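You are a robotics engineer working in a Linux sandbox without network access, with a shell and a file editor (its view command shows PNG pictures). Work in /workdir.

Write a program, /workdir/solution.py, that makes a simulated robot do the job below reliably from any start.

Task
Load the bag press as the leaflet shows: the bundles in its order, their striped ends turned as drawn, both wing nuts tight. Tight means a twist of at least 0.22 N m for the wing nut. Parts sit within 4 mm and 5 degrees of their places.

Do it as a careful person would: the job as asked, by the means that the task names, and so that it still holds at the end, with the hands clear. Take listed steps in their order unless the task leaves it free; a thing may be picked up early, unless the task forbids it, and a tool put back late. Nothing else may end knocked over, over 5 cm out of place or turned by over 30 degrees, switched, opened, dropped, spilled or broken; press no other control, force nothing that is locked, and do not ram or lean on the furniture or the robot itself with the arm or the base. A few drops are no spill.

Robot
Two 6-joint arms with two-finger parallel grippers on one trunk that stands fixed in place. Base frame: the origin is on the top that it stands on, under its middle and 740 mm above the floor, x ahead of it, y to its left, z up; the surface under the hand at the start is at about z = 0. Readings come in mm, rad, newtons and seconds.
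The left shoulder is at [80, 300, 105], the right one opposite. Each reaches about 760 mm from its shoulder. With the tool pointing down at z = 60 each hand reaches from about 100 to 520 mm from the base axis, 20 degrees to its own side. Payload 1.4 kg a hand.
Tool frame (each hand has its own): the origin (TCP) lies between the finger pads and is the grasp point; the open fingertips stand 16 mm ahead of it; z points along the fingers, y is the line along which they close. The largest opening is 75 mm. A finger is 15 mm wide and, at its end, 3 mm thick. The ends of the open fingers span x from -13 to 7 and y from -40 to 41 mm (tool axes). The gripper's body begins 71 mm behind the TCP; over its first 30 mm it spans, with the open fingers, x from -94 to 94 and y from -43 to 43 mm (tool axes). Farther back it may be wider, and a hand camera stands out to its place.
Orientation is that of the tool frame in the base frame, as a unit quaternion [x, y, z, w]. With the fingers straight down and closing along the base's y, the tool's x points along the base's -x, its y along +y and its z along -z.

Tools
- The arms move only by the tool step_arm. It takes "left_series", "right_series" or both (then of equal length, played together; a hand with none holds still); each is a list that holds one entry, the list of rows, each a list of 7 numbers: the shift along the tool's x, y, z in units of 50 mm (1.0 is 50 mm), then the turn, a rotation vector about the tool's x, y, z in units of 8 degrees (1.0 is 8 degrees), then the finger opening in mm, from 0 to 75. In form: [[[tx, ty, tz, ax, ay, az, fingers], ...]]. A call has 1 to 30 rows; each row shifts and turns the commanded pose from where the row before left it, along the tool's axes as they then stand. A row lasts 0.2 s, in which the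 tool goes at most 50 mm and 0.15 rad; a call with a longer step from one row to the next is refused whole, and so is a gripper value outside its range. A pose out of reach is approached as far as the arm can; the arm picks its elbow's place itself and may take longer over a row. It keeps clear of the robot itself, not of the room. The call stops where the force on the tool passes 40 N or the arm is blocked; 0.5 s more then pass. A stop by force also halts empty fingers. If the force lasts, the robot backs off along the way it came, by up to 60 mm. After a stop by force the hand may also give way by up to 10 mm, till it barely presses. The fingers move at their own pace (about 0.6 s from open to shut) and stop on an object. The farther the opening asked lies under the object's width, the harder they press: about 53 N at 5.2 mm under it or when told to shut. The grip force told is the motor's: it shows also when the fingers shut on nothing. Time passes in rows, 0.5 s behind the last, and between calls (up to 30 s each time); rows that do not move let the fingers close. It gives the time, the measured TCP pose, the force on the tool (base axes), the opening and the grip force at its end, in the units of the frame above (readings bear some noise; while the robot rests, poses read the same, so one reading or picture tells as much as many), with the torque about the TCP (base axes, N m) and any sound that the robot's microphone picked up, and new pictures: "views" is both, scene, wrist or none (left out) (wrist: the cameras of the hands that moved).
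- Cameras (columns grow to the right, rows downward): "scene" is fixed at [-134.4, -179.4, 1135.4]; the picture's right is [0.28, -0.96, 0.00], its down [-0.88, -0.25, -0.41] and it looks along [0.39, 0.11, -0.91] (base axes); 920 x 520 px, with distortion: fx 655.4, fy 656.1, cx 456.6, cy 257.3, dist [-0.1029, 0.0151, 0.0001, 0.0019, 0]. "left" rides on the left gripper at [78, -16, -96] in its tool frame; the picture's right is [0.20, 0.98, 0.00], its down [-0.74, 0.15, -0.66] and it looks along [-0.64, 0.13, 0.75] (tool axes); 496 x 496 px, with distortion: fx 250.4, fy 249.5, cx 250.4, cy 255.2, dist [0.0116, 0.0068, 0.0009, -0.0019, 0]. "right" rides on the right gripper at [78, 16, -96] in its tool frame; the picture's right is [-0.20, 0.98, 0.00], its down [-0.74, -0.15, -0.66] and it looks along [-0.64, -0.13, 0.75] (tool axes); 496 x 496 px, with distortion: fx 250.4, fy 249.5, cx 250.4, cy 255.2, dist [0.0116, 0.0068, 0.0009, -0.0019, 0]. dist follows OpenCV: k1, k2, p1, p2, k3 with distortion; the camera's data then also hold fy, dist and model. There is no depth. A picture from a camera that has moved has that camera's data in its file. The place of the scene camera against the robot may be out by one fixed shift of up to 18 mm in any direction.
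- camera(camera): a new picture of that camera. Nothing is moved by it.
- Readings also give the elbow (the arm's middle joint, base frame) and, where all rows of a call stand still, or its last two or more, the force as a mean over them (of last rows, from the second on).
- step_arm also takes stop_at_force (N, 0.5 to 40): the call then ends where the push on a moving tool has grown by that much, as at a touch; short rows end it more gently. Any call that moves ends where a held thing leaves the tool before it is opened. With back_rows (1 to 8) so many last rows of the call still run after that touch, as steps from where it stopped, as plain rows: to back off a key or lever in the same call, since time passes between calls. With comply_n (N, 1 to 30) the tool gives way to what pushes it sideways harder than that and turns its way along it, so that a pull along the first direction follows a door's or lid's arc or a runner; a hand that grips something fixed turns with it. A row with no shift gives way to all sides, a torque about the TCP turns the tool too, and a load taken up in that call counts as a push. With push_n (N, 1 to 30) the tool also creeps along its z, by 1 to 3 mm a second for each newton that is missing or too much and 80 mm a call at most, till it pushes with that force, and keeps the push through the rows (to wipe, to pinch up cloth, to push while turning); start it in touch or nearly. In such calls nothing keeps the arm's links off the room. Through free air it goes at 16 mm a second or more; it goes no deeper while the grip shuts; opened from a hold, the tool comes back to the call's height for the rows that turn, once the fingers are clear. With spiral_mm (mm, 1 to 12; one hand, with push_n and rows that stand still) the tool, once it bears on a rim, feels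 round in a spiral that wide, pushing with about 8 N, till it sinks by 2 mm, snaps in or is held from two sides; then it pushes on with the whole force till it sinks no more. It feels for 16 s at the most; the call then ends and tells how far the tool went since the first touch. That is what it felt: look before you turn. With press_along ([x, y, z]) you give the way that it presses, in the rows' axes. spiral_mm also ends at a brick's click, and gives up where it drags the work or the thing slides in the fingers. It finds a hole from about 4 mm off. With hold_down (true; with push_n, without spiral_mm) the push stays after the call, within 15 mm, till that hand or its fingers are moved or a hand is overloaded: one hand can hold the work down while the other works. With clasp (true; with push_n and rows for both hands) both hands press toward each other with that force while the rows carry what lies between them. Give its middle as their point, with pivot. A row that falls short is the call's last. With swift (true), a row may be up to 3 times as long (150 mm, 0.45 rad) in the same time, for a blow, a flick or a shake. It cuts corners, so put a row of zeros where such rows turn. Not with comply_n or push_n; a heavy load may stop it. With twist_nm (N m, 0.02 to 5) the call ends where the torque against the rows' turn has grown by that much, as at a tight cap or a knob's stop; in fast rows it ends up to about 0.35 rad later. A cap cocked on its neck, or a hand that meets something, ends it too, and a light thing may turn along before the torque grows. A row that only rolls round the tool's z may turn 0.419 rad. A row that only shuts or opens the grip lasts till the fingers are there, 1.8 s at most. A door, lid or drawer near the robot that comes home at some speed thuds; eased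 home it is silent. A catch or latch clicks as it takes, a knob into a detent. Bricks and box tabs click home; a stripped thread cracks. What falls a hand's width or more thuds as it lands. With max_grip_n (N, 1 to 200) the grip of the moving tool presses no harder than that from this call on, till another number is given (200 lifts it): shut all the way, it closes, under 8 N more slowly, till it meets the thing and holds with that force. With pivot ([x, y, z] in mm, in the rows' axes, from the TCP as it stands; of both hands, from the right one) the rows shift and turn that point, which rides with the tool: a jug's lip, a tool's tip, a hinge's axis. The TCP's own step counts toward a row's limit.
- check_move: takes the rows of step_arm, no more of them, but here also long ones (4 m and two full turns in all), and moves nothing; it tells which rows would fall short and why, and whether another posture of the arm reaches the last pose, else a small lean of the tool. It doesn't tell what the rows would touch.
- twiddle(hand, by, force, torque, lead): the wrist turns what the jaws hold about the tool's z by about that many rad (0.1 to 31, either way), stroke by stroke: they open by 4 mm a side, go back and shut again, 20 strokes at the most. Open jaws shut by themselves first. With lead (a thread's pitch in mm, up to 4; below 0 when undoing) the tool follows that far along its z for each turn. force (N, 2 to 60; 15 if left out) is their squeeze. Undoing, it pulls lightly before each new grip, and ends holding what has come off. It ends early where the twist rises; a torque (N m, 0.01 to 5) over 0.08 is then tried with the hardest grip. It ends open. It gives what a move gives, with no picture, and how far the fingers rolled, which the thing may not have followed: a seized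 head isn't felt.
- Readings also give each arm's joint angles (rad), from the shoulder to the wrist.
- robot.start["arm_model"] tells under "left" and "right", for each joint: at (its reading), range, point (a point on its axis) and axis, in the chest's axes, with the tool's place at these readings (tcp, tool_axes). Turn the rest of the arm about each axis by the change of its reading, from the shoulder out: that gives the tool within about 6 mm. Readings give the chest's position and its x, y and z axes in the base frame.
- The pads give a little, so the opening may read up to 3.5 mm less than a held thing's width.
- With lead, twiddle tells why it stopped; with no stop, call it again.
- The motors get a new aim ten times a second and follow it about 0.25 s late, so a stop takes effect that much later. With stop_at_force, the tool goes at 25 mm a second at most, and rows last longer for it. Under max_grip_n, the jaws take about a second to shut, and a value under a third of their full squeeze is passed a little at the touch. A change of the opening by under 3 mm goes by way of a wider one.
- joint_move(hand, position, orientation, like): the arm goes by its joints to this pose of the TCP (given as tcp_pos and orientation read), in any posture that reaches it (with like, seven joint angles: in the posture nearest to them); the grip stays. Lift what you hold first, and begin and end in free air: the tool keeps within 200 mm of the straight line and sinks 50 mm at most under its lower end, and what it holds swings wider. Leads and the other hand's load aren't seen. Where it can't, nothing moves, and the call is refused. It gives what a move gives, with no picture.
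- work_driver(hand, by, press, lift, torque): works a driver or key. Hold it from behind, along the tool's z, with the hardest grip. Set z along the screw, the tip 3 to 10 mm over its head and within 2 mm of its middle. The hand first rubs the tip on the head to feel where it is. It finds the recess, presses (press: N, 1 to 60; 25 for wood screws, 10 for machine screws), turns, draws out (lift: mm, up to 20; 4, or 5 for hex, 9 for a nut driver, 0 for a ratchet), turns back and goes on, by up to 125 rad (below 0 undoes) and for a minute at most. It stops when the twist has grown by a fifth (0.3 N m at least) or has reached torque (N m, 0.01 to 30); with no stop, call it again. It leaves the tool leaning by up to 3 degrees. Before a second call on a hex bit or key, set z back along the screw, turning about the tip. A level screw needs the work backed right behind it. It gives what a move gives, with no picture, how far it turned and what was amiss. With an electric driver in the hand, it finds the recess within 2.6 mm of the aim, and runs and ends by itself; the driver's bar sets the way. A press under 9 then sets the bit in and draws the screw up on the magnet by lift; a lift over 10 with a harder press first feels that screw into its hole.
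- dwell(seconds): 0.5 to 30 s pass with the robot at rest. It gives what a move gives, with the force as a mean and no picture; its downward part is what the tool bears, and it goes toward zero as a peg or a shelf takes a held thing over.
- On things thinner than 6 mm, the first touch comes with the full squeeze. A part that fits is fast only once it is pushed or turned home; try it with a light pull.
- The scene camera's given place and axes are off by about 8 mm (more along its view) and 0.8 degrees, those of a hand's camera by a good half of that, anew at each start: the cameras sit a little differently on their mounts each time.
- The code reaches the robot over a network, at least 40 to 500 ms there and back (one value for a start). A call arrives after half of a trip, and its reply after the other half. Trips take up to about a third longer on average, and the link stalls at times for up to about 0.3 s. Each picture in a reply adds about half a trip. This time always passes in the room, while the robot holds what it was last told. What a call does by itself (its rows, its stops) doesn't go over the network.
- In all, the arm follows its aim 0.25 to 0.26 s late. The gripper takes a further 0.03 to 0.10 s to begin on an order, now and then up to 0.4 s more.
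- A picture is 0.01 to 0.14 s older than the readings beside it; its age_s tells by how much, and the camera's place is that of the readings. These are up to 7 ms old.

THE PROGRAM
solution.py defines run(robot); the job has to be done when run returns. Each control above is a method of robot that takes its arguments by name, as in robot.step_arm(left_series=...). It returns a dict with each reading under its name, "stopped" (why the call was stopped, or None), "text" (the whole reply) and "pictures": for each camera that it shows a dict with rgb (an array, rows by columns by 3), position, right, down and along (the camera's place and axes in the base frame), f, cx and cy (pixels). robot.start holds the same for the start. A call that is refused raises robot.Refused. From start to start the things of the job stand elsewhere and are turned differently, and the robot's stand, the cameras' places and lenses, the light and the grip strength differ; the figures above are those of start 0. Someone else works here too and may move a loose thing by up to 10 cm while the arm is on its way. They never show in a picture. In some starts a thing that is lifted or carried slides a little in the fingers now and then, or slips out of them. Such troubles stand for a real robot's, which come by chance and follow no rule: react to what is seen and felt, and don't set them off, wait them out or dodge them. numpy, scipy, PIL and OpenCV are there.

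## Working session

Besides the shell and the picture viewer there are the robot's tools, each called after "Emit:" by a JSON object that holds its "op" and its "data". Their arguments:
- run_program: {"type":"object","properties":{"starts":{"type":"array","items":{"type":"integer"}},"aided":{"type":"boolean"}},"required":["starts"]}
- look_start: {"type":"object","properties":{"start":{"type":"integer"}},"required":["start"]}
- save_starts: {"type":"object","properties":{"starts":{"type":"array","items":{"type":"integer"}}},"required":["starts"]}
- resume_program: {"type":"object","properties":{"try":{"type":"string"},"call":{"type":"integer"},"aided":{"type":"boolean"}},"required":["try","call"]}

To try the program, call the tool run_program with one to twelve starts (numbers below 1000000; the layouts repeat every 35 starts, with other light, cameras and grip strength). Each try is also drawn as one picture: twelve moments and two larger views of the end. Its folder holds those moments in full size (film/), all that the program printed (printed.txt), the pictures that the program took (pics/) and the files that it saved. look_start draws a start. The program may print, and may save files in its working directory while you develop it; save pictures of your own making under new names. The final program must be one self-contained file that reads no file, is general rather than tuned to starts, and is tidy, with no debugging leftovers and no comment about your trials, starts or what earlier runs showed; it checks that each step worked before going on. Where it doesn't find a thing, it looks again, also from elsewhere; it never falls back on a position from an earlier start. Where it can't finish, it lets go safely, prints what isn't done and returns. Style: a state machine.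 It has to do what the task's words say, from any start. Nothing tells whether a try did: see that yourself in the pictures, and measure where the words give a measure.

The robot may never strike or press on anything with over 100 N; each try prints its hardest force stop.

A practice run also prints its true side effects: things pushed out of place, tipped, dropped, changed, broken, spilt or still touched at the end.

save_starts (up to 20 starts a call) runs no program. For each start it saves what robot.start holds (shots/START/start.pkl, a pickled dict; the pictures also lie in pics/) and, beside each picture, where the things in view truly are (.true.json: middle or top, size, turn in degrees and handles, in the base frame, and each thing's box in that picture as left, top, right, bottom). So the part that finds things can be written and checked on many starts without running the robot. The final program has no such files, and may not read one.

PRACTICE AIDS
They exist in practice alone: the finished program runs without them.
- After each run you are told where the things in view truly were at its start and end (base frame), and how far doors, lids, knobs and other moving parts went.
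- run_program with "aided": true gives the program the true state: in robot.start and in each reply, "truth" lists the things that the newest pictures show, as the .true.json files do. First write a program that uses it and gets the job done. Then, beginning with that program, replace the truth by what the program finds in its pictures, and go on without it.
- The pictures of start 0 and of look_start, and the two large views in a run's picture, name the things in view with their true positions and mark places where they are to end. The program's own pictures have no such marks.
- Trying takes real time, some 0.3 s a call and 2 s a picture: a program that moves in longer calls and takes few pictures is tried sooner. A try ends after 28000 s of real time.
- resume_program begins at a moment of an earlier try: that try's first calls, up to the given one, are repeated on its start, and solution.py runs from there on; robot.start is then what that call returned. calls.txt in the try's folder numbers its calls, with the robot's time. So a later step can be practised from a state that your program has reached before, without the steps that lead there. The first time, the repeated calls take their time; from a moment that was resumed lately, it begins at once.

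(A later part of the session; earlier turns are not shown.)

```bash
cd /workdir && wc -l src/*.py && ls runs | tail -12 && wc runs/046_start1019/out.txt runs/046_start1016/out.txt && cat dev/lg.py
```

```text
   113 src/a_geometry.py
   107 src/b_kinematics.py
   219 src/c_shapes.py
    83 src/d_pictures.py
   370 src/e_world.py
   328 src/f_planning.py
   126 src/g_arms.py
   651 src/h_job.py
  1997 total
042_start3
043_start3
044_start3
045_start3
046_start1016
046_start1019
046_start1021
046_start1023
046_start1027
046_start1028
046_start1033
046_start1043
  1275  24934 120836 runs/046_start1019/out.txt
  1379  21321 104439 runs/046_start1016/out.txt
  2654  46255 225275 total
import sys,re,glob
d=sorted(glob.glob(f'/workdir/runs/{sys.argv[1]}*'),key=len)[0]; a,b=int(sys.argv[2]),int(sys.argv[3]); n=0
for l in open(d+'/out.txt'):
    m=re.match(r'\s*(?:[A-Z_]+|\.|see) (\d+) ',l)
    if m and not l.startswith('   find'): n=int(m[1])
    if a<=n<=b and (len(sys.argv)<5 or re.search(sys.argv[4],l)):
        l=re.sub(r' t [\d.]+ cpu \d+','',l); l=re.sub(r'; the commanded.*','',l); l=re.sub(r' sd \[.*','',l); l=re.sub(r'\s+',' ',l).replace('[ ','[').replace(' ]',']')
        print(l[:170])
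```

```bash
cd /workdir && cat src/h_job.py
```

```text
from g_arms import *
# ------------------------------------------------------------------------------------------
# The job, as a state machine: each state is a method that returns the next state.
# ------------------------------------------------------------------------------------------

SURVEY_POINTS = [(330, 60), (330, 220), (450, 120), (380, 420), (330, -80), (200, 100), (180, 420)]
DRAWN_BANDS = np.array([(-51., 227.), (152., 234.), (-51., 153.)])
AIM, HOPS = np.array([-0.4, 0.]), -np.vstack([[0, 0], circle(1.2, n=6), circle(2.2, n=10)])
TIGHT_READING = 0.65
ON_STACK, NUDGED = np.array([1, 1, 0.3, 0.003, 0.003, 0.01]), np.array([2, 2, 0, 0, 0, 0.02])
PATIENCE = collections.defaultdict(lambda: 16, survey=4, search=10, recover=12, regrip=80, stroke=80)


def read_panel(world, shot, near):
    """The colour of the bundle drawn about at near, and whether its stripe is on the right; None if that is not plain."""
    def points(middles, along, across):
        places = middles[:, None] + grid(along, across) @ [[1, -0.165], [0.4, 1]]
        return apply(inv(world.camera(shot)) @ world.leaflet.pose, on_leaflet(places))

    def ink(middles, along, across=(-1, 1)):
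        return np.log(shot.colour(shot.project(points(middles, along, across))) + 4)

    middles = near + grid(*[np.arange(-22, 23)] * 2)
    paper = ink(middles, np.outer((1, -1), (8, 10, 12, 14)).ravel()).mean(1)
    flank = ink(middles, np.outer((1, -1), (9, 13, 17, 21)).ravel(), [-6.5]).mean(1) - paper
    band = ink(middles, (-3, 0, 3)).mean(1) - paper
    best = (np.ptp(band, axis=1) - flank.mean(1)).argmax()
    middle, band = middles[[best]], band[best] - band[best].mean()
    hues = np.array([(red, 0, blue) for red, blue, _ in (TONES[colour][0] for colour in COLOURS)])
    match = unit(hues - hues.mean(1, keepdims=True)) @ band
    left, right = (np.percentile((ink(middle, sign * np.arange(15, 23))[0] - paper[best]) @ unit(band), 85) for sign in (-1, 1))
    if (flank[best].mean() < -0.5 and match.max() > 0.15 and max(left, right) > 0.04 + 2 * abs(min(left, right))
            and not world.hidden(shot, points(middle, np.arange(-24, 25, 4), [0])[0]).any()):
        return COLOURS[match.argmax()], right > left
    return None


class Step:
    """One part to be fitted: its name and its seat in the press's frame, whose x runs to the right."""

    def __init__(self, name, seat):
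        self.name, self.seat = name, seat

    def __str__(self):
        x = self.seat[0, 3]
        return f'fit the {"right " if x > 0 else "left " if x < 0 else ""}{self.name}'


class Job:
    def __init__(self, robot):
        self.robot, self.world = robot, World()
        self.note(robot.start)
        self.arms = {side: Arm(self, side) for side in SIDES}
        self.arm = self.arms['left']
        self.steps = self.part = self.carry = self.origin = self.attempt = self.offset = None
        self.axis = self.tilt = self.yaw = self.yaw_start = self.yaw_end = None
        self.shots, self.viewed, self.balked, self.to_tighten = [], [], [], []
        self.visits = collections.Counter()

    def run(self):
        """Pass from state to state.  Within one step of the job, no state is entered more often than PATIENCE allows."""
        state = self.begin
        while state:
            name = state.__name__
            self.visits[name] += 1
            try:
                state = state() if self.visits[name] <= PATIENCE[name] else self.give_up()
            except (Setback, self.robot.Refused) as trouble:
                print(f'Setback in {name}: {trouble}')
                state = self.recover

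    # What several states need.

    def note(self, reply):
        self.reply = reply
        self.world.follow({side: read_joints(reply, side) for side in SIDES})
        return reply

    @property
    def seat(self):
        return self.world.press.pose @ self.steps[0].seat

    def spaces(self, without=None):
        return {side: Space(self.world, side, without, self.balked) for side in SIDES}

    def balk(self):
        """Do not come at the part in the same way again."""
        if self.attempt:
            self.balked.append(self.attempt)
        self.attempt = None

    def park(self, side):
        if sweep(self.arms[side].joints - PARKED[side]) > 25:
            self.arms[side].travel(PARKED[side])

    def use(self, side):
        self.park(other(side))
        self.arm = self.arms[side]

    def shoot(self, camera):
        return Shot(self.robot.camera(camera=camera)['pictures'][camera], camera, self.reply)

    def look(self, thing, scene=False):
        """Learn from new pictures.  Loose parts that they do not show where expected are looked for.
        Returns whether they plainly show the thing where expected."""
        world, shots = self.world, [self.shoot(camera) for camera in [self.arm.side] + ['scene'] * scene]
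        if thing.hand and not world.find_in_fingers(shots[0], thing) and thing.long and self.carry.final:
            raise Setback(f'the {thing} lies askew in the fingers')
        loose = [part for part in world.parts if not (part.hand or part.fitted or part.pose is None)]
        for part in loose:
            world.doubt(part, 0.1 * NUDGED)
        sightings = [world.see(shot) for shot in shots]
        for part in loose:
            own = [sighting[part] for sighting in sightings]
            doubtful = any(sighting.refuted or part is thing and sighting.length > 20 for sighting in own)
            if doubtful and not any(sighting.confirmed for sighting in own):
                world.doubt(part, 2 * NUDGED)
                if not any(world.see(shot, [part])[part].likely for shot in shots):
                    part.lose()
                    world.find(shots, part)
        return any(sighting[thing].confirmed for sighting in sightings)

    def peer_at(self, point, distances, merit, sides=SIDES):
        """A hand's picture of point, from a new view that merit(tools, sights) rates well; None if there is none."""
        options = []
        for side in sides:
            space = Space(self.world, side)
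            q = space.views(point, distances)
            novelty = np.min([np.full(len(q), 500.)] + [norm(q - old) * 300 for owner, old in self.viewed if owner == side], 0)
            merits = novelty + merit(space.model.tool(q), unit(point - space.model.camera(q)[:, :3, 3]))
            options += [(value, side, posture) for value, posture in zip(merits, q) if value > 0]
        if not options:
            return None
        _, side, posture = max(options, key=lambda option: option[0])
        self.viewed.append((side, posture))
        self.use(side)
        self.arm.grip(OPEN)
        self.arm.travel(posture)
        return self.shoot(side)

    def is_bare(self, points):
        """Which points of the table some picture has shown empty."""
        bare = np.zeros(points.shape[:-1], bool)
        for shot in self.shots:
            seen = apply(inv(self.world.camera(shot)), points)
            bare |= shot.shows(seen) & (shot.tone(shot.project(seen)) == TONE['table'])
        return bare

    def find_missing(self, shots):
        for thing in self.world.things:
            if thing.pose is None:
                self.world.find(shots, thing)
        self.note(self.reply)

    # Getting to know the table and the leaflet.

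    def begin(self):
        """Lift both hands and swing them aside.  As the arms hide much, each posture gets its picture from above."""
        self.shots = [self.shoot('scene')]
        for side, arm in self.arms.items():
            arm.swing(np.r_[arm.joints[0], PARKED[side][1:]])
        for share in (1.8, 1):
            for side, arm in self.arms.items():
                arm.swing(PARKED[side] * [share, 1, 1, 1, 1, 1])
            self.shots.append(self.shoot('scene'))
        return self.survey

    def survey(self):
        """Find the things, and learn each arm's errors from pictures taken high over the table."""
        def high_up(tools, sights):
            return np.where((tools[:, 2, 3] > 225) & (tools[:, 0, 3] < 400), -400 * sights[:, 2], -np.inf)

        world = self.world = World()
        self.find_missing(self.shots)
        votes = dict.fromkeys(world.things, 0)
        for side, sign in zip(SIDES, (1, -1)):
            shots = [self.peer_at(np.array([x, sign * y, 0.]), range(350, 651, 50), high_up, [side]) for x, y in SURVEY_POINTS]
            shots = [shot for shot in shots if shot]
            self.park(side)
            world.find_mount(shots)
            sightings = [item for shot in shots for item in world.see(shot).items() if item[1].length > 20]
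            for thing, sighting in sightings:
                votes[thing] += sighting.confirmed - sighting.refuted
            if sum(sighting.confirmed for _, sighting in sightings) < max(7, 0.6 * len(sightings)):
                raise Setback(f'the {side} camera does not agree with the rest')
            self.shots += shots
        for thing in world.things:
            if votes[thing] < 0:
                thing.pose = None
        self.find_missing(self.shots)
        for y in (0, 200, -200, 100, -100, 350, -350):
            if world.leaflet.pose is None and (shot := self.peer_at(np.array([580., y, 120]), range(450, 701, 50), high_up)):
                world.see(shot)
                self.find_missing([shot])
        if world.press.pose is None or world.leaflet.pose is None:
            raise Setback('the press or the leaflet is not in sight')
        if world.press.pose[:2, 1] @ world.press.pose[:2, 3] < 0:
            world.turn_round(world.press)
        return self.calibrate

    def calibrate(self):
        """Learn each arm's errors more closely, in postures like those of the work."""
        def low_down(tools, sights):
            return np.where(tools[:, 2, 3] > 100, -500 * tools[:, 2, 2] - 300, -np.inf)

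        for side in reversed(SIDES):
            own = sorted((part.pose[:3, 3] for part in self.world.parts if part.pose is not None),
                         key=lambda point: norm(point - apply(FOOT[side], [350, 0, 0])))
            for point in [*own[:2], *apply(self.world.press.pose, [(x, 0, PRESS_TOP) for x in (-ROD_X, 0, ROD_X)])]:
                if shot := self.peer_at(point, (220, 270, 320), low_down, [side]):
                    self.world.see(shot)
                    self.find_missing([shot])
                    self.shots.append(shot)
        return self.read_leaflet

    def read_leaflet(self):
        """Read off the order of the bundles and the side of each stripe, and list the steps."""
        leaflet, layers = self.world.leaflet, []
        facing = leaflet.pose[:3, :3] @ [np.sin(60 * DEG), 0, -np.cos(60 * DEG)]
        for band in DRAWN_BANDS:
            for _ in range(4):
                shot = self.peer_at(apply(leaflet.pose, on_leaflet(band)), (230, 280, 330),
                                    lambda tools, sights: 1500 * (sights @ facing - 0.5))
                if shot and (reading := read_panel(self.world, shot, band)):
                    layers.append(reading)
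                    break
        if sorted(colour for colour, _ in layers) != sorted(COLOURS):
            raise Setback('the leaflet cannot be made out')
        print('The leaflet shows:', ', '.join(f'{colour} striped to the {SIDES[int(right)]}' for colour, right in layers))
        self.steps, z = [], PRESS_TOP
        for (colour, right), cover in zip(layers, ('board', 'board', 'beam')):
            self.steps += [Step(f'{colour} bundle', flat(0, 0, 0 if right else np.pi, z)), Step(cover, shift(z=z + HEIGHT['bundle']))]
            z += HEIGHT['bundle'] + HEIGHT[cover]
        for kind, z in (('sleeve', z), ('washer', z + HEIGHT['sleeve']), ('nut', NUT_START)):
            self.steps += [Step(kind, shift(x, 0, z)) for x in pair(ROD_X)]
        return self.next_step

    def search(self):
        """Look for the part that is needed: from above with the arms out of the way, then from elsewhere with the hands."""
        def learn(shot):
            self.world.see(shot)
            self.find_missing([shot])
            if self.part and self.part.pose is None and self.part.kind == 'bundle':
                self.world.find([shot], self.part, self.seat[2, 3])

        for side in (self.arm.side, other(self.arm.side)):
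            self.park(side)
        for part in self.world.parts:
            part.fallen |= part.pose is None
        learn(self.shoot('scene'))
        points = [np.array([x, sign * y, 0.]) for x, y in SURVEY_POINTS + [(280, 680)] for sign in (1, -1)]
        points += [*apply(self.world.press.pose, grid(pair(80), [65], [0]))]
        near = next((part.last_pose for part in (self.part, *self.world.parts)
                     if str(part) == self.steps[0].name and part.pose is None and part.last_pose is not None), self.seat)[:3, 3]
        for point in sorted([near * [1, 1, 0]] * 2 + points, key=lambda point: norm(point - near)):
            if not self.candidates() and (shot := self.peer_at(point, (250, 330, 410), lambda tools, sights: -600 * sights[:, 2])):
                learn(shot)
        self.world.ignored = []
        return self.examine if self.candidates() else self.search

    def examine(self):
        """See from several sides how a part lies that may have fallen over."""
        for part in (part for part in self.candidates() if len(part.lies) > 1):
            point, self.viewed = apply(part.pose, [0, 0, 15]), []
            shots = [self.peer_at(point, (170, 210, 250), lambda tools, sights: -600 * abs(sights[:, 2] + 0.75)) for _ in range(3)]
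            part.lose()
            part.fallen = not self.world.find([shot for shot in shots if shot], part) or part.toppled
            self.note(self.reply)
        return self.plan

    # Bringing a part to its seat.

    def candidates(self):
        """The parts that could serve for the present step, the nearest first."""
        parts = [part for part in self.world.parts if str(part) == self.steps[0].name and not part.fitted and part.pose is not None]
        return sorted(parts, key=lambda part: norm(part.pose[:2, 3] - self.seat[:2, 3]))

    def next_step(self):
        self.visits.clear()
        self.balked, self.viewed = [], []
        self.part = self.attempt = None
        return self.examine if self.steps else self.reach_nut if self.to_tighten else self.finish

    def plan(self):
        """Choose the part, the hand and the hold, with a free way there and on to the goal."""
        if not self.candidates():
            return self.search
        if self.visits['plan'] > 4:
            self.balk()
        for part in self.candidates():
            for _ in range(5):
                spaces = self.spaces(part)
                carry = plan_carry(spaces, part, self.seat, self.is_bare)
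                if carry is None:
                    break
                space, width = spaces[carry.side], span(part.kind, carry.hold)
                start, goal = space.model.joints(np.array([shift(z=HOVER) @ part.pose, carry.at(carry.top)]) @ carry.hold)
< truncated lines 298-332 >
...ind, carry.hold) + SPARE)
        self.arm.travel(self.attempt[1])
        if not self.all_as_it_was(scene=part.long):
            return self.plan
        if not self.arm.may_reach(part.pose @ carry.hold):
            self.balk()
            return self.plan
        return self.descend

    def all_as_it_was(self, scene=False):
        """Look whether the part, and what lies about it, is still where the plan had it."""
        part = self.part
        before = {thing: thing.pose for thing in self.world.parts
                  if thing.pose is not None and norm(thing.pose[:3, 3] - part.pose[:3, 3]) < 250}
        self.world.doubt(part, NUDGED * [1, 1, 1, 1, 1, 1 if part.long else 4])
        self.look(part, scene)
        return all(thing.pose is not None and norm(thing.pose[:3, 3] - was[:3, 3]) < 5 for thing, was in before.items()) and (
            part.round or gap(part.pose, before[part])[1] < (3 if part.long else 6) * DEG)

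    def descend(self):
        """Bring the fingertips down to just over the part, then beside it, looking each time."""
        arm, part, hold = self.arm, self.part, self.carry.hold
        over = HEIGHT[part.kind] - TIP_HEIGHT[part.kind] + 5
        hover = arm.tool
        arm.line(shift(z=over + 8) @ part.pose @ hold, shift(z=over) @ part.pose @ hold)
        if self.all_as_it_was():
            goal = part.pose @ hold
            arm.creep(shift(z=[over, over / 2, 3, 0]) @ goal, within=1.2)
            if arm.tool[2, 3] > goal[2, 3] + 3:
                raise Setback('the hand does not get down to the part')
            arm.creep(goal[None], within=2.)
            if self.all_as_it_was():
                return self.take
        arm.line(shift(z=hover[2, 3] - arm.tool[2, 3]) @ arm.tool)
        return self.plan

    def grips(self, hold):
        width, kind = self.arm.reading('gripper_width'), self.part.kind
        return (WIDTH[kind] if self.part.long else span(kind, hold)) - 6 < width < span(kind, hold) + 3

    def take(self):
        """Shut the fingers on the part and lift it, away from whatever it may touch."""
        arm, part = self.arm, self.part
        arm.grip(0)
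        if not self.grips(self.carry.hold):
            raise Setback('the fingers missed the part')
        self.world.pinch(part, arm.side)
        self.origin = Space(self.world, arm.side).way_off(part, span(part.kind, part.hold)) @ part.pose
        self.visits['bring'] = 0
        arm.line(*shift(z=[8, HOVER]) @ self.origin @ part.hold)
        if on_stack(self.origin):
            arm.rise(ENTRY - part.pose[2, 3])
        self.look(part, scene=part.long)
        return self.bring

    def way(self, heights):
        """The tool's poses that hold the part at these heights over its goal."""
        return self.offset @ self.carry.at(heights) @ self.part.hold

    def bring(self):
        """Carry the part to over its goal, as it now lies in the fingers; if it will not do so, back to where it lay."""
        arm, part, hold = self.arm, self.part, self.part.hold
        space, carry = Space(self.world, arm.side), self.carry
        if carry.final:
            (_, carry), = ways_to_seat(space, part.kind, self.seat, hold[None])
        if carry is None or self.visits['bring'] > 3:
            carry = Carry(space, hold, self.origin, final=False)
        self.carry, self.offset = carry, np.eye(4)
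        arm.travel(arm.model.upward(arm.model.joints(self.way(carry.top)), HEADROOM * carry.final)[-1])
        self.look(part, scene=part.long)
        if not carry.final:
            return self.lower
        if np.greater(gap(hold, part.hold), (4, 2.5 * DEG)).any():
            return self.bring
        arm.swing(arm.model.joints(self.way(carry.top)))
        if part.kind == 'bundle':
            return self.lower
        self.look(part, scene=part.long)
        return self.thread

    def press_down(self, z):
        """Command the part down to the height z, whatever it meets on the way."""
        tools = self.way(np.linspace(self.part.pose[2, 3], z, 5))
        self.arm.shove(tools[[1, 2, 3, 4, 4]] @ inv(tools[0]))

    def sinks_to(self, z):
        """Press the part down to the height z.  Returns whether each of its holes follows."""
        part = self.part
        self.press_down(z)
        self.look(part, scene=part.long)
        return apply(part.pose, [(x * part.long, 0, 0) for x in pair(ROD_X)])[:, 2].max() < z + 3.8

    def passes(self, ledge, hops):
        """Feel the part past a ledge: where it stands on it, lift it and try a little aside.  Returns whether it is past."""
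        depths = [ledge - 6] if self.part.kind == 'nut' else [ledge - 6, max(ledge - 14, self.seat[2, 3] - 1)]
        for self.offset in shift(*hops.T):
            tools = self.way(ledge + np.array([7, 4, 2.5, 1]))
            self.arm.line(shift(z=tools[2, 2, 3] - self.arm.tool[2, 3]) @ self.arm.tool, tools[0], step=5)
            self.arm.creep(tools)
            if all(self.sinks_to(z) for z in depths):
                return True
        return False

    def thread(self):
        """Work the part onto the rods' tops, and over the step where their threads end."""
        part, middle = self.part, AIM
        for ledge, reach in ((ROD_TOP, 1.), (THREAD_END, 0.7)):
            if ledge > self.seat[2, 3] and not self.passes(ledge, middle + HOPS * reach * (1.6 if part.long else 1)):
                self.visits['bring'] += 2
                raise Setback(f'the {part} does not go onto the rods')
            middle = (AIM + (part.pose - self.seat)[:2, 3]) / 2
        return self.start_nut if part.kind == 'nut' else self.lower

    def lower(self):
        """Bring the part down onto what is to bear it."""
        arm, part, carry = self.arm, self.part, self.carry
        z, aimed = carry.goal[2, 3], part.kind == 'bundle' and carry.final
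        if part.pose[2, 3] > z + 12:
            heights = np.linspace(min(part.pose[2, 3], carry.top), z + (20 if aimed else 8), 6)[1:]
            arm.line(*self.way(heights), step=12, stop_at_force=20 if carry.final else 35)
        if aimed:
            self.look(part, scene=True)
            arm.line(self.way(z + 8), step=6)
            arm.creep(self.way(z + np.array([8, 5, 2, -0.5])))
        else:
            self.press_down(z - 1)
        if carry.final and abs(part.pose[2, 3] - z) > 3:
            raise Setback(f'the {part} does not come to rest at its height')
        return self.release

    def release(self):
        """Let go and rise."""
        arm, part, carry = self.arm, self.part, self.carry
        z, width = carry.goal[2, 3], span(part.kind, part.hold)
        tools = self.way(np.linspace(z, min(carry.top, z + 90), 5))
        self.world.place(part, flat(*part.pose[:2, 3], yaw_of(part.pose), z), ON_STACK)
        part.fitted, self.attempt = carry.final, None
        arm.grip(width + SPARE)
        arm.line(*tools[1:] @ inv(tools[0]) @ arm.tool, step=25)
        part.fitted &= self.look(part, scene=part.long)
        return self.inspect if carry.final else self.examine

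    def inspect(self):
        """End the step.  What no rod holds, or was not plainly seen on one, is first checked from the side."""
        part, along = self.part, self.seat[:3, 0]
        if part.kind == 'bundle' or not part.fitted:
            for _ in range(3):
                shot = self.peer_at(apply(part.pose, [0, 0, HEIGHT[part.kind] + 3]), (190, 230, 270),
                                    lambda tools, sights: 1500 * (0.5 - abs(sights @ along)), [self.arm.side])
                self.world.doubt(part, NUDGED)
                if self.world.see(shot := shot or self.shoot('scene'))[part].confirmed:
                    break
            else:
                part.lose()
            part.fitted = part.pose is not None and (
                part.kind != 'bundle' or np.less(gap(part.pose, self.seat), (2.5, 3 * DEG)).all())
            if not part.fitted:
                return self.search if part.pose is None else self.plan
        if part.kind == 'nut':
            self.to_tighten = [part] + self.to_tighten + [part] * len(self.to_tighten)
        self.steps.pop(0)
        return self.next_step

    # The nuts.

    def start_nut(self):
        """Give the nut its first turn with the hand that brought it."""
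        nut, opening = self.part, span('nut', self.part.hold) + SPARE
        self.axis, angles = self.seat[:2, 3], -np.arange(1, 21) * 6 * DEG
        free = Space(self.world, self.arm.side).rate(self.screwing(angles) @ self.arm.tool, shift(z=[0, 5]), opening, 'stack') > 0
        nut.fitted = True
        if count := np.argmin(np.r_[free, False]):
            self.arm.shove(self.screwing(angles[:count]), twist_nm=0.35)
        self.let_go_of_nut(opening)
        self.arm.rise(15)
        nut.fitted = self.look(nut)
        return self.inspect

    def screwing(self, angles):
        """The motions of the nut along its thread."""
        return flat(*self.axis, angles, LEAD * angles / (2 * np.pi)) @ shift(*-self.axis)

    def let_go_of_nut(self, opening):
        nut = self.part
        self.world.place(nut, flat(*self.axis, yaw_of(nut.pose), np.clip(nut.pose[2, 3], NUT_HOME, NUT_START)), ON_STACK * [0.3, 0.3, 1, 1, 1, 15])
        self.arm.grip(opening)

    def nut_grasp(self, yaws):
        """The tool round the nut at yaws: low on the hub, or higher on the wings' tips where these lie across."""
        across = abs(wrap(yaws - yaw_of(self.part.pose), np.pi)) > 45 * DEG
        return flat(*self.axis, yaws, self.part.pose[2, 3]) @ grasp(np.where(across, WING_TIPS, HUB_TIPS), self.tilt + 0 * yaws)

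    def reach_nut(self):
        """Bring the hand that turns the nut best down round it, open."""
        nut = self.part = self.to_tighten[0]
        rods = apply(self.world.press.pose, [(x, 0, 0) for x in pair(ROD_X)])[:, :2]
        self.axis = rods[norm(rods - nut.pose[:2, 3]).argmin()]
        strokes = plan_strokes(self.spaces(nut), nut)
        if strokes is None:
            self.balked = []
            raise Setback('no hand can turn the nut')
        side, self.tilt, self.yaw_end, self.yaw_start = strokes
        self.use(side)
        self.arm.grip(AROUND_WINGS)
        self.yaw = (self.yaw_start + self.yaw_end) / 2
        tool = self.nut_grasp(np.array(self.yaw))
        self.attempt = side, self.arm.model.upward(self.arm.model.joints(tool), 15)[-1]
        self.arm.travel(self.attempt[1])
        self.arm.line(tool, step=6)
        return self.regrip

    def regrip(self):
        """See how the wings stand, swing back as far as a grip on the hub or on the wings' tips allows, and shut."""
        arm, nut = self.arm, self.part
        self.look(nut)
        yaws = np.arange(self.yaw_start, self.yaw_end, -DEG)
        askew = abs(wrap(yaws - yaw_of(nut.pose), np.pi))
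        yaw = yaws[((askew < 20 * DEG) | (askew > 83 * DEG)).argmax()]
        tools = self.nut_grasp(np.linspace(self.yaw, yaw, int(abs(yaw - self.yaw) / 0.125) + 2)[1:])
        arm.relax()
        arm.run(arm.model.joints(tools))
        arm.relax()
        self.yaw = yaw
        arm.grip(0)
        if not self.grips(inv(nut.pose) @ tools[-1]):
            self.world.doubt(nut, [0, 0, 0, 0, 0, 0.4])
            raise Setback('the fingers missed the nut')
        self.world.place(nut, nut.pose, ON_STACK, arm.side)
        return self.stroke

    def turn_nut(self, angles, **options):
        before = self.arm.tool
        reply = self.arm.shove(self.screwing(angles), **options)
        self.yaw += yaw_of(self.arm.tool @ inv(before))
        return reply

    def stroke(self):
        """Turn the nut clockwise as far as the arm reaches, or till the twist rises."""
        rows = int((self.yaw - self.yaw_end) / (6 * DEG)) + 1
        if self.turn_nut(np.linspace(0, self.yaw_end - self.yaw, rows + 1)[1:], twist_nm=0.35)['stopped']:
            return self.tighten
        self.let_go_of_nut(AROUND_WINGS)
        return self.regrip

    def tighten(self):
        """Go on in small steps till the twist is well over what is asked, and let go without turning back."""
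        arm, nut = self.arm, self.part
        while arm.reading('ft_torque')[2] < TIGHT_READING and self.yaw > self.yaw_end:
            self.turn_nut(np.array([-1, -2, -2]) * DEG)
        tight = arm.reading('ft_torque')[2] >= TIGHT_READING
        self.let_go_of_nut(AROUND_WINGS)
        if not tight:
            return self.regrip
        self.look(nut)
        if nut.pose[2, 3] > NUT_HOME + 2:
            raise Setback('the nut sticks before it is down')
        arm.rise(15)
        self.to_tighten.pop(0)
        return self.next_step

    # Trouble and the end.

    def get_clear(self):
        """Open the fingers, if they are shut, and rise."""
        arm, part = self.arm, self.part
        if arm.opening == 0:
            arm.grip(span(part.kind, self.carry.hold) + SPARE if self.steps else AROUND_WINGS)
        arm.rise(min(HOVER, 260 - arm.tool[2, 3]))

    def recover(self):
        """Get clear, work out where the part is, and take up the step again."""
        arm, part = self.arm, self.part
        self.note(self.robot.dwell(seconds=1))
        if arm.load and not part.fitted and self.grips(part.hold):
            arm.rise(self.carry.top - part.pose[2, 3])
            return self.bring
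        if arm.load and part.fitted:
            self.let_go_of_nut(0)
        if arm.load:
            seat = self.seat
            if norm(part.pose[:2, 3] - seat[:2, 3]) < 30:
                self.world.place(part, flat(*seat[:2, 3], yaw_of(part.pose), seat[2, 3]), ON_STACK * [2, 2, 1, 1, 1, 5])
                self.get_clear()
                return self.inspect
            part.lose()
        else:
            self.balk()
        self.get_clear()
        if not self.steps:
            return self.begin if self.steps is None else self.next_step if part is None else self.reach_nut
        if part and part.fitted:
            return self.inspect
        if part:
            part.lose()
        return self.search

    def give_up(self):
        """Set down what is held, get clear as far as may be, and say what is left undone."""
        def set_down():
            if (part := self.arm.load) and not part.fitted:
                self.arm.line(shift(z=-part.pose[2, 3]) @ self.arm.tool, stop_at_force=10)

        def leave():
            if self.arm.load:
                self.arm.load.lose()
            self.park(self.arm.side)

        for move in (set_down, self.get_clear, leave):
            with contextlib.suppress(Setback, self.robot.Refused):
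                move()
        print('Not done:', 'the whole job' if self.steps is None else ', '.join([*map(str, self.steps), 'tighten the nuts']))

    def finish(self):
        for side in (self.arm.side, other(self.arm.side)):
            self.park(side)
        print('The press is loaded and both nuts are tight.')


def run(robot):
    Job(robot).run()
```

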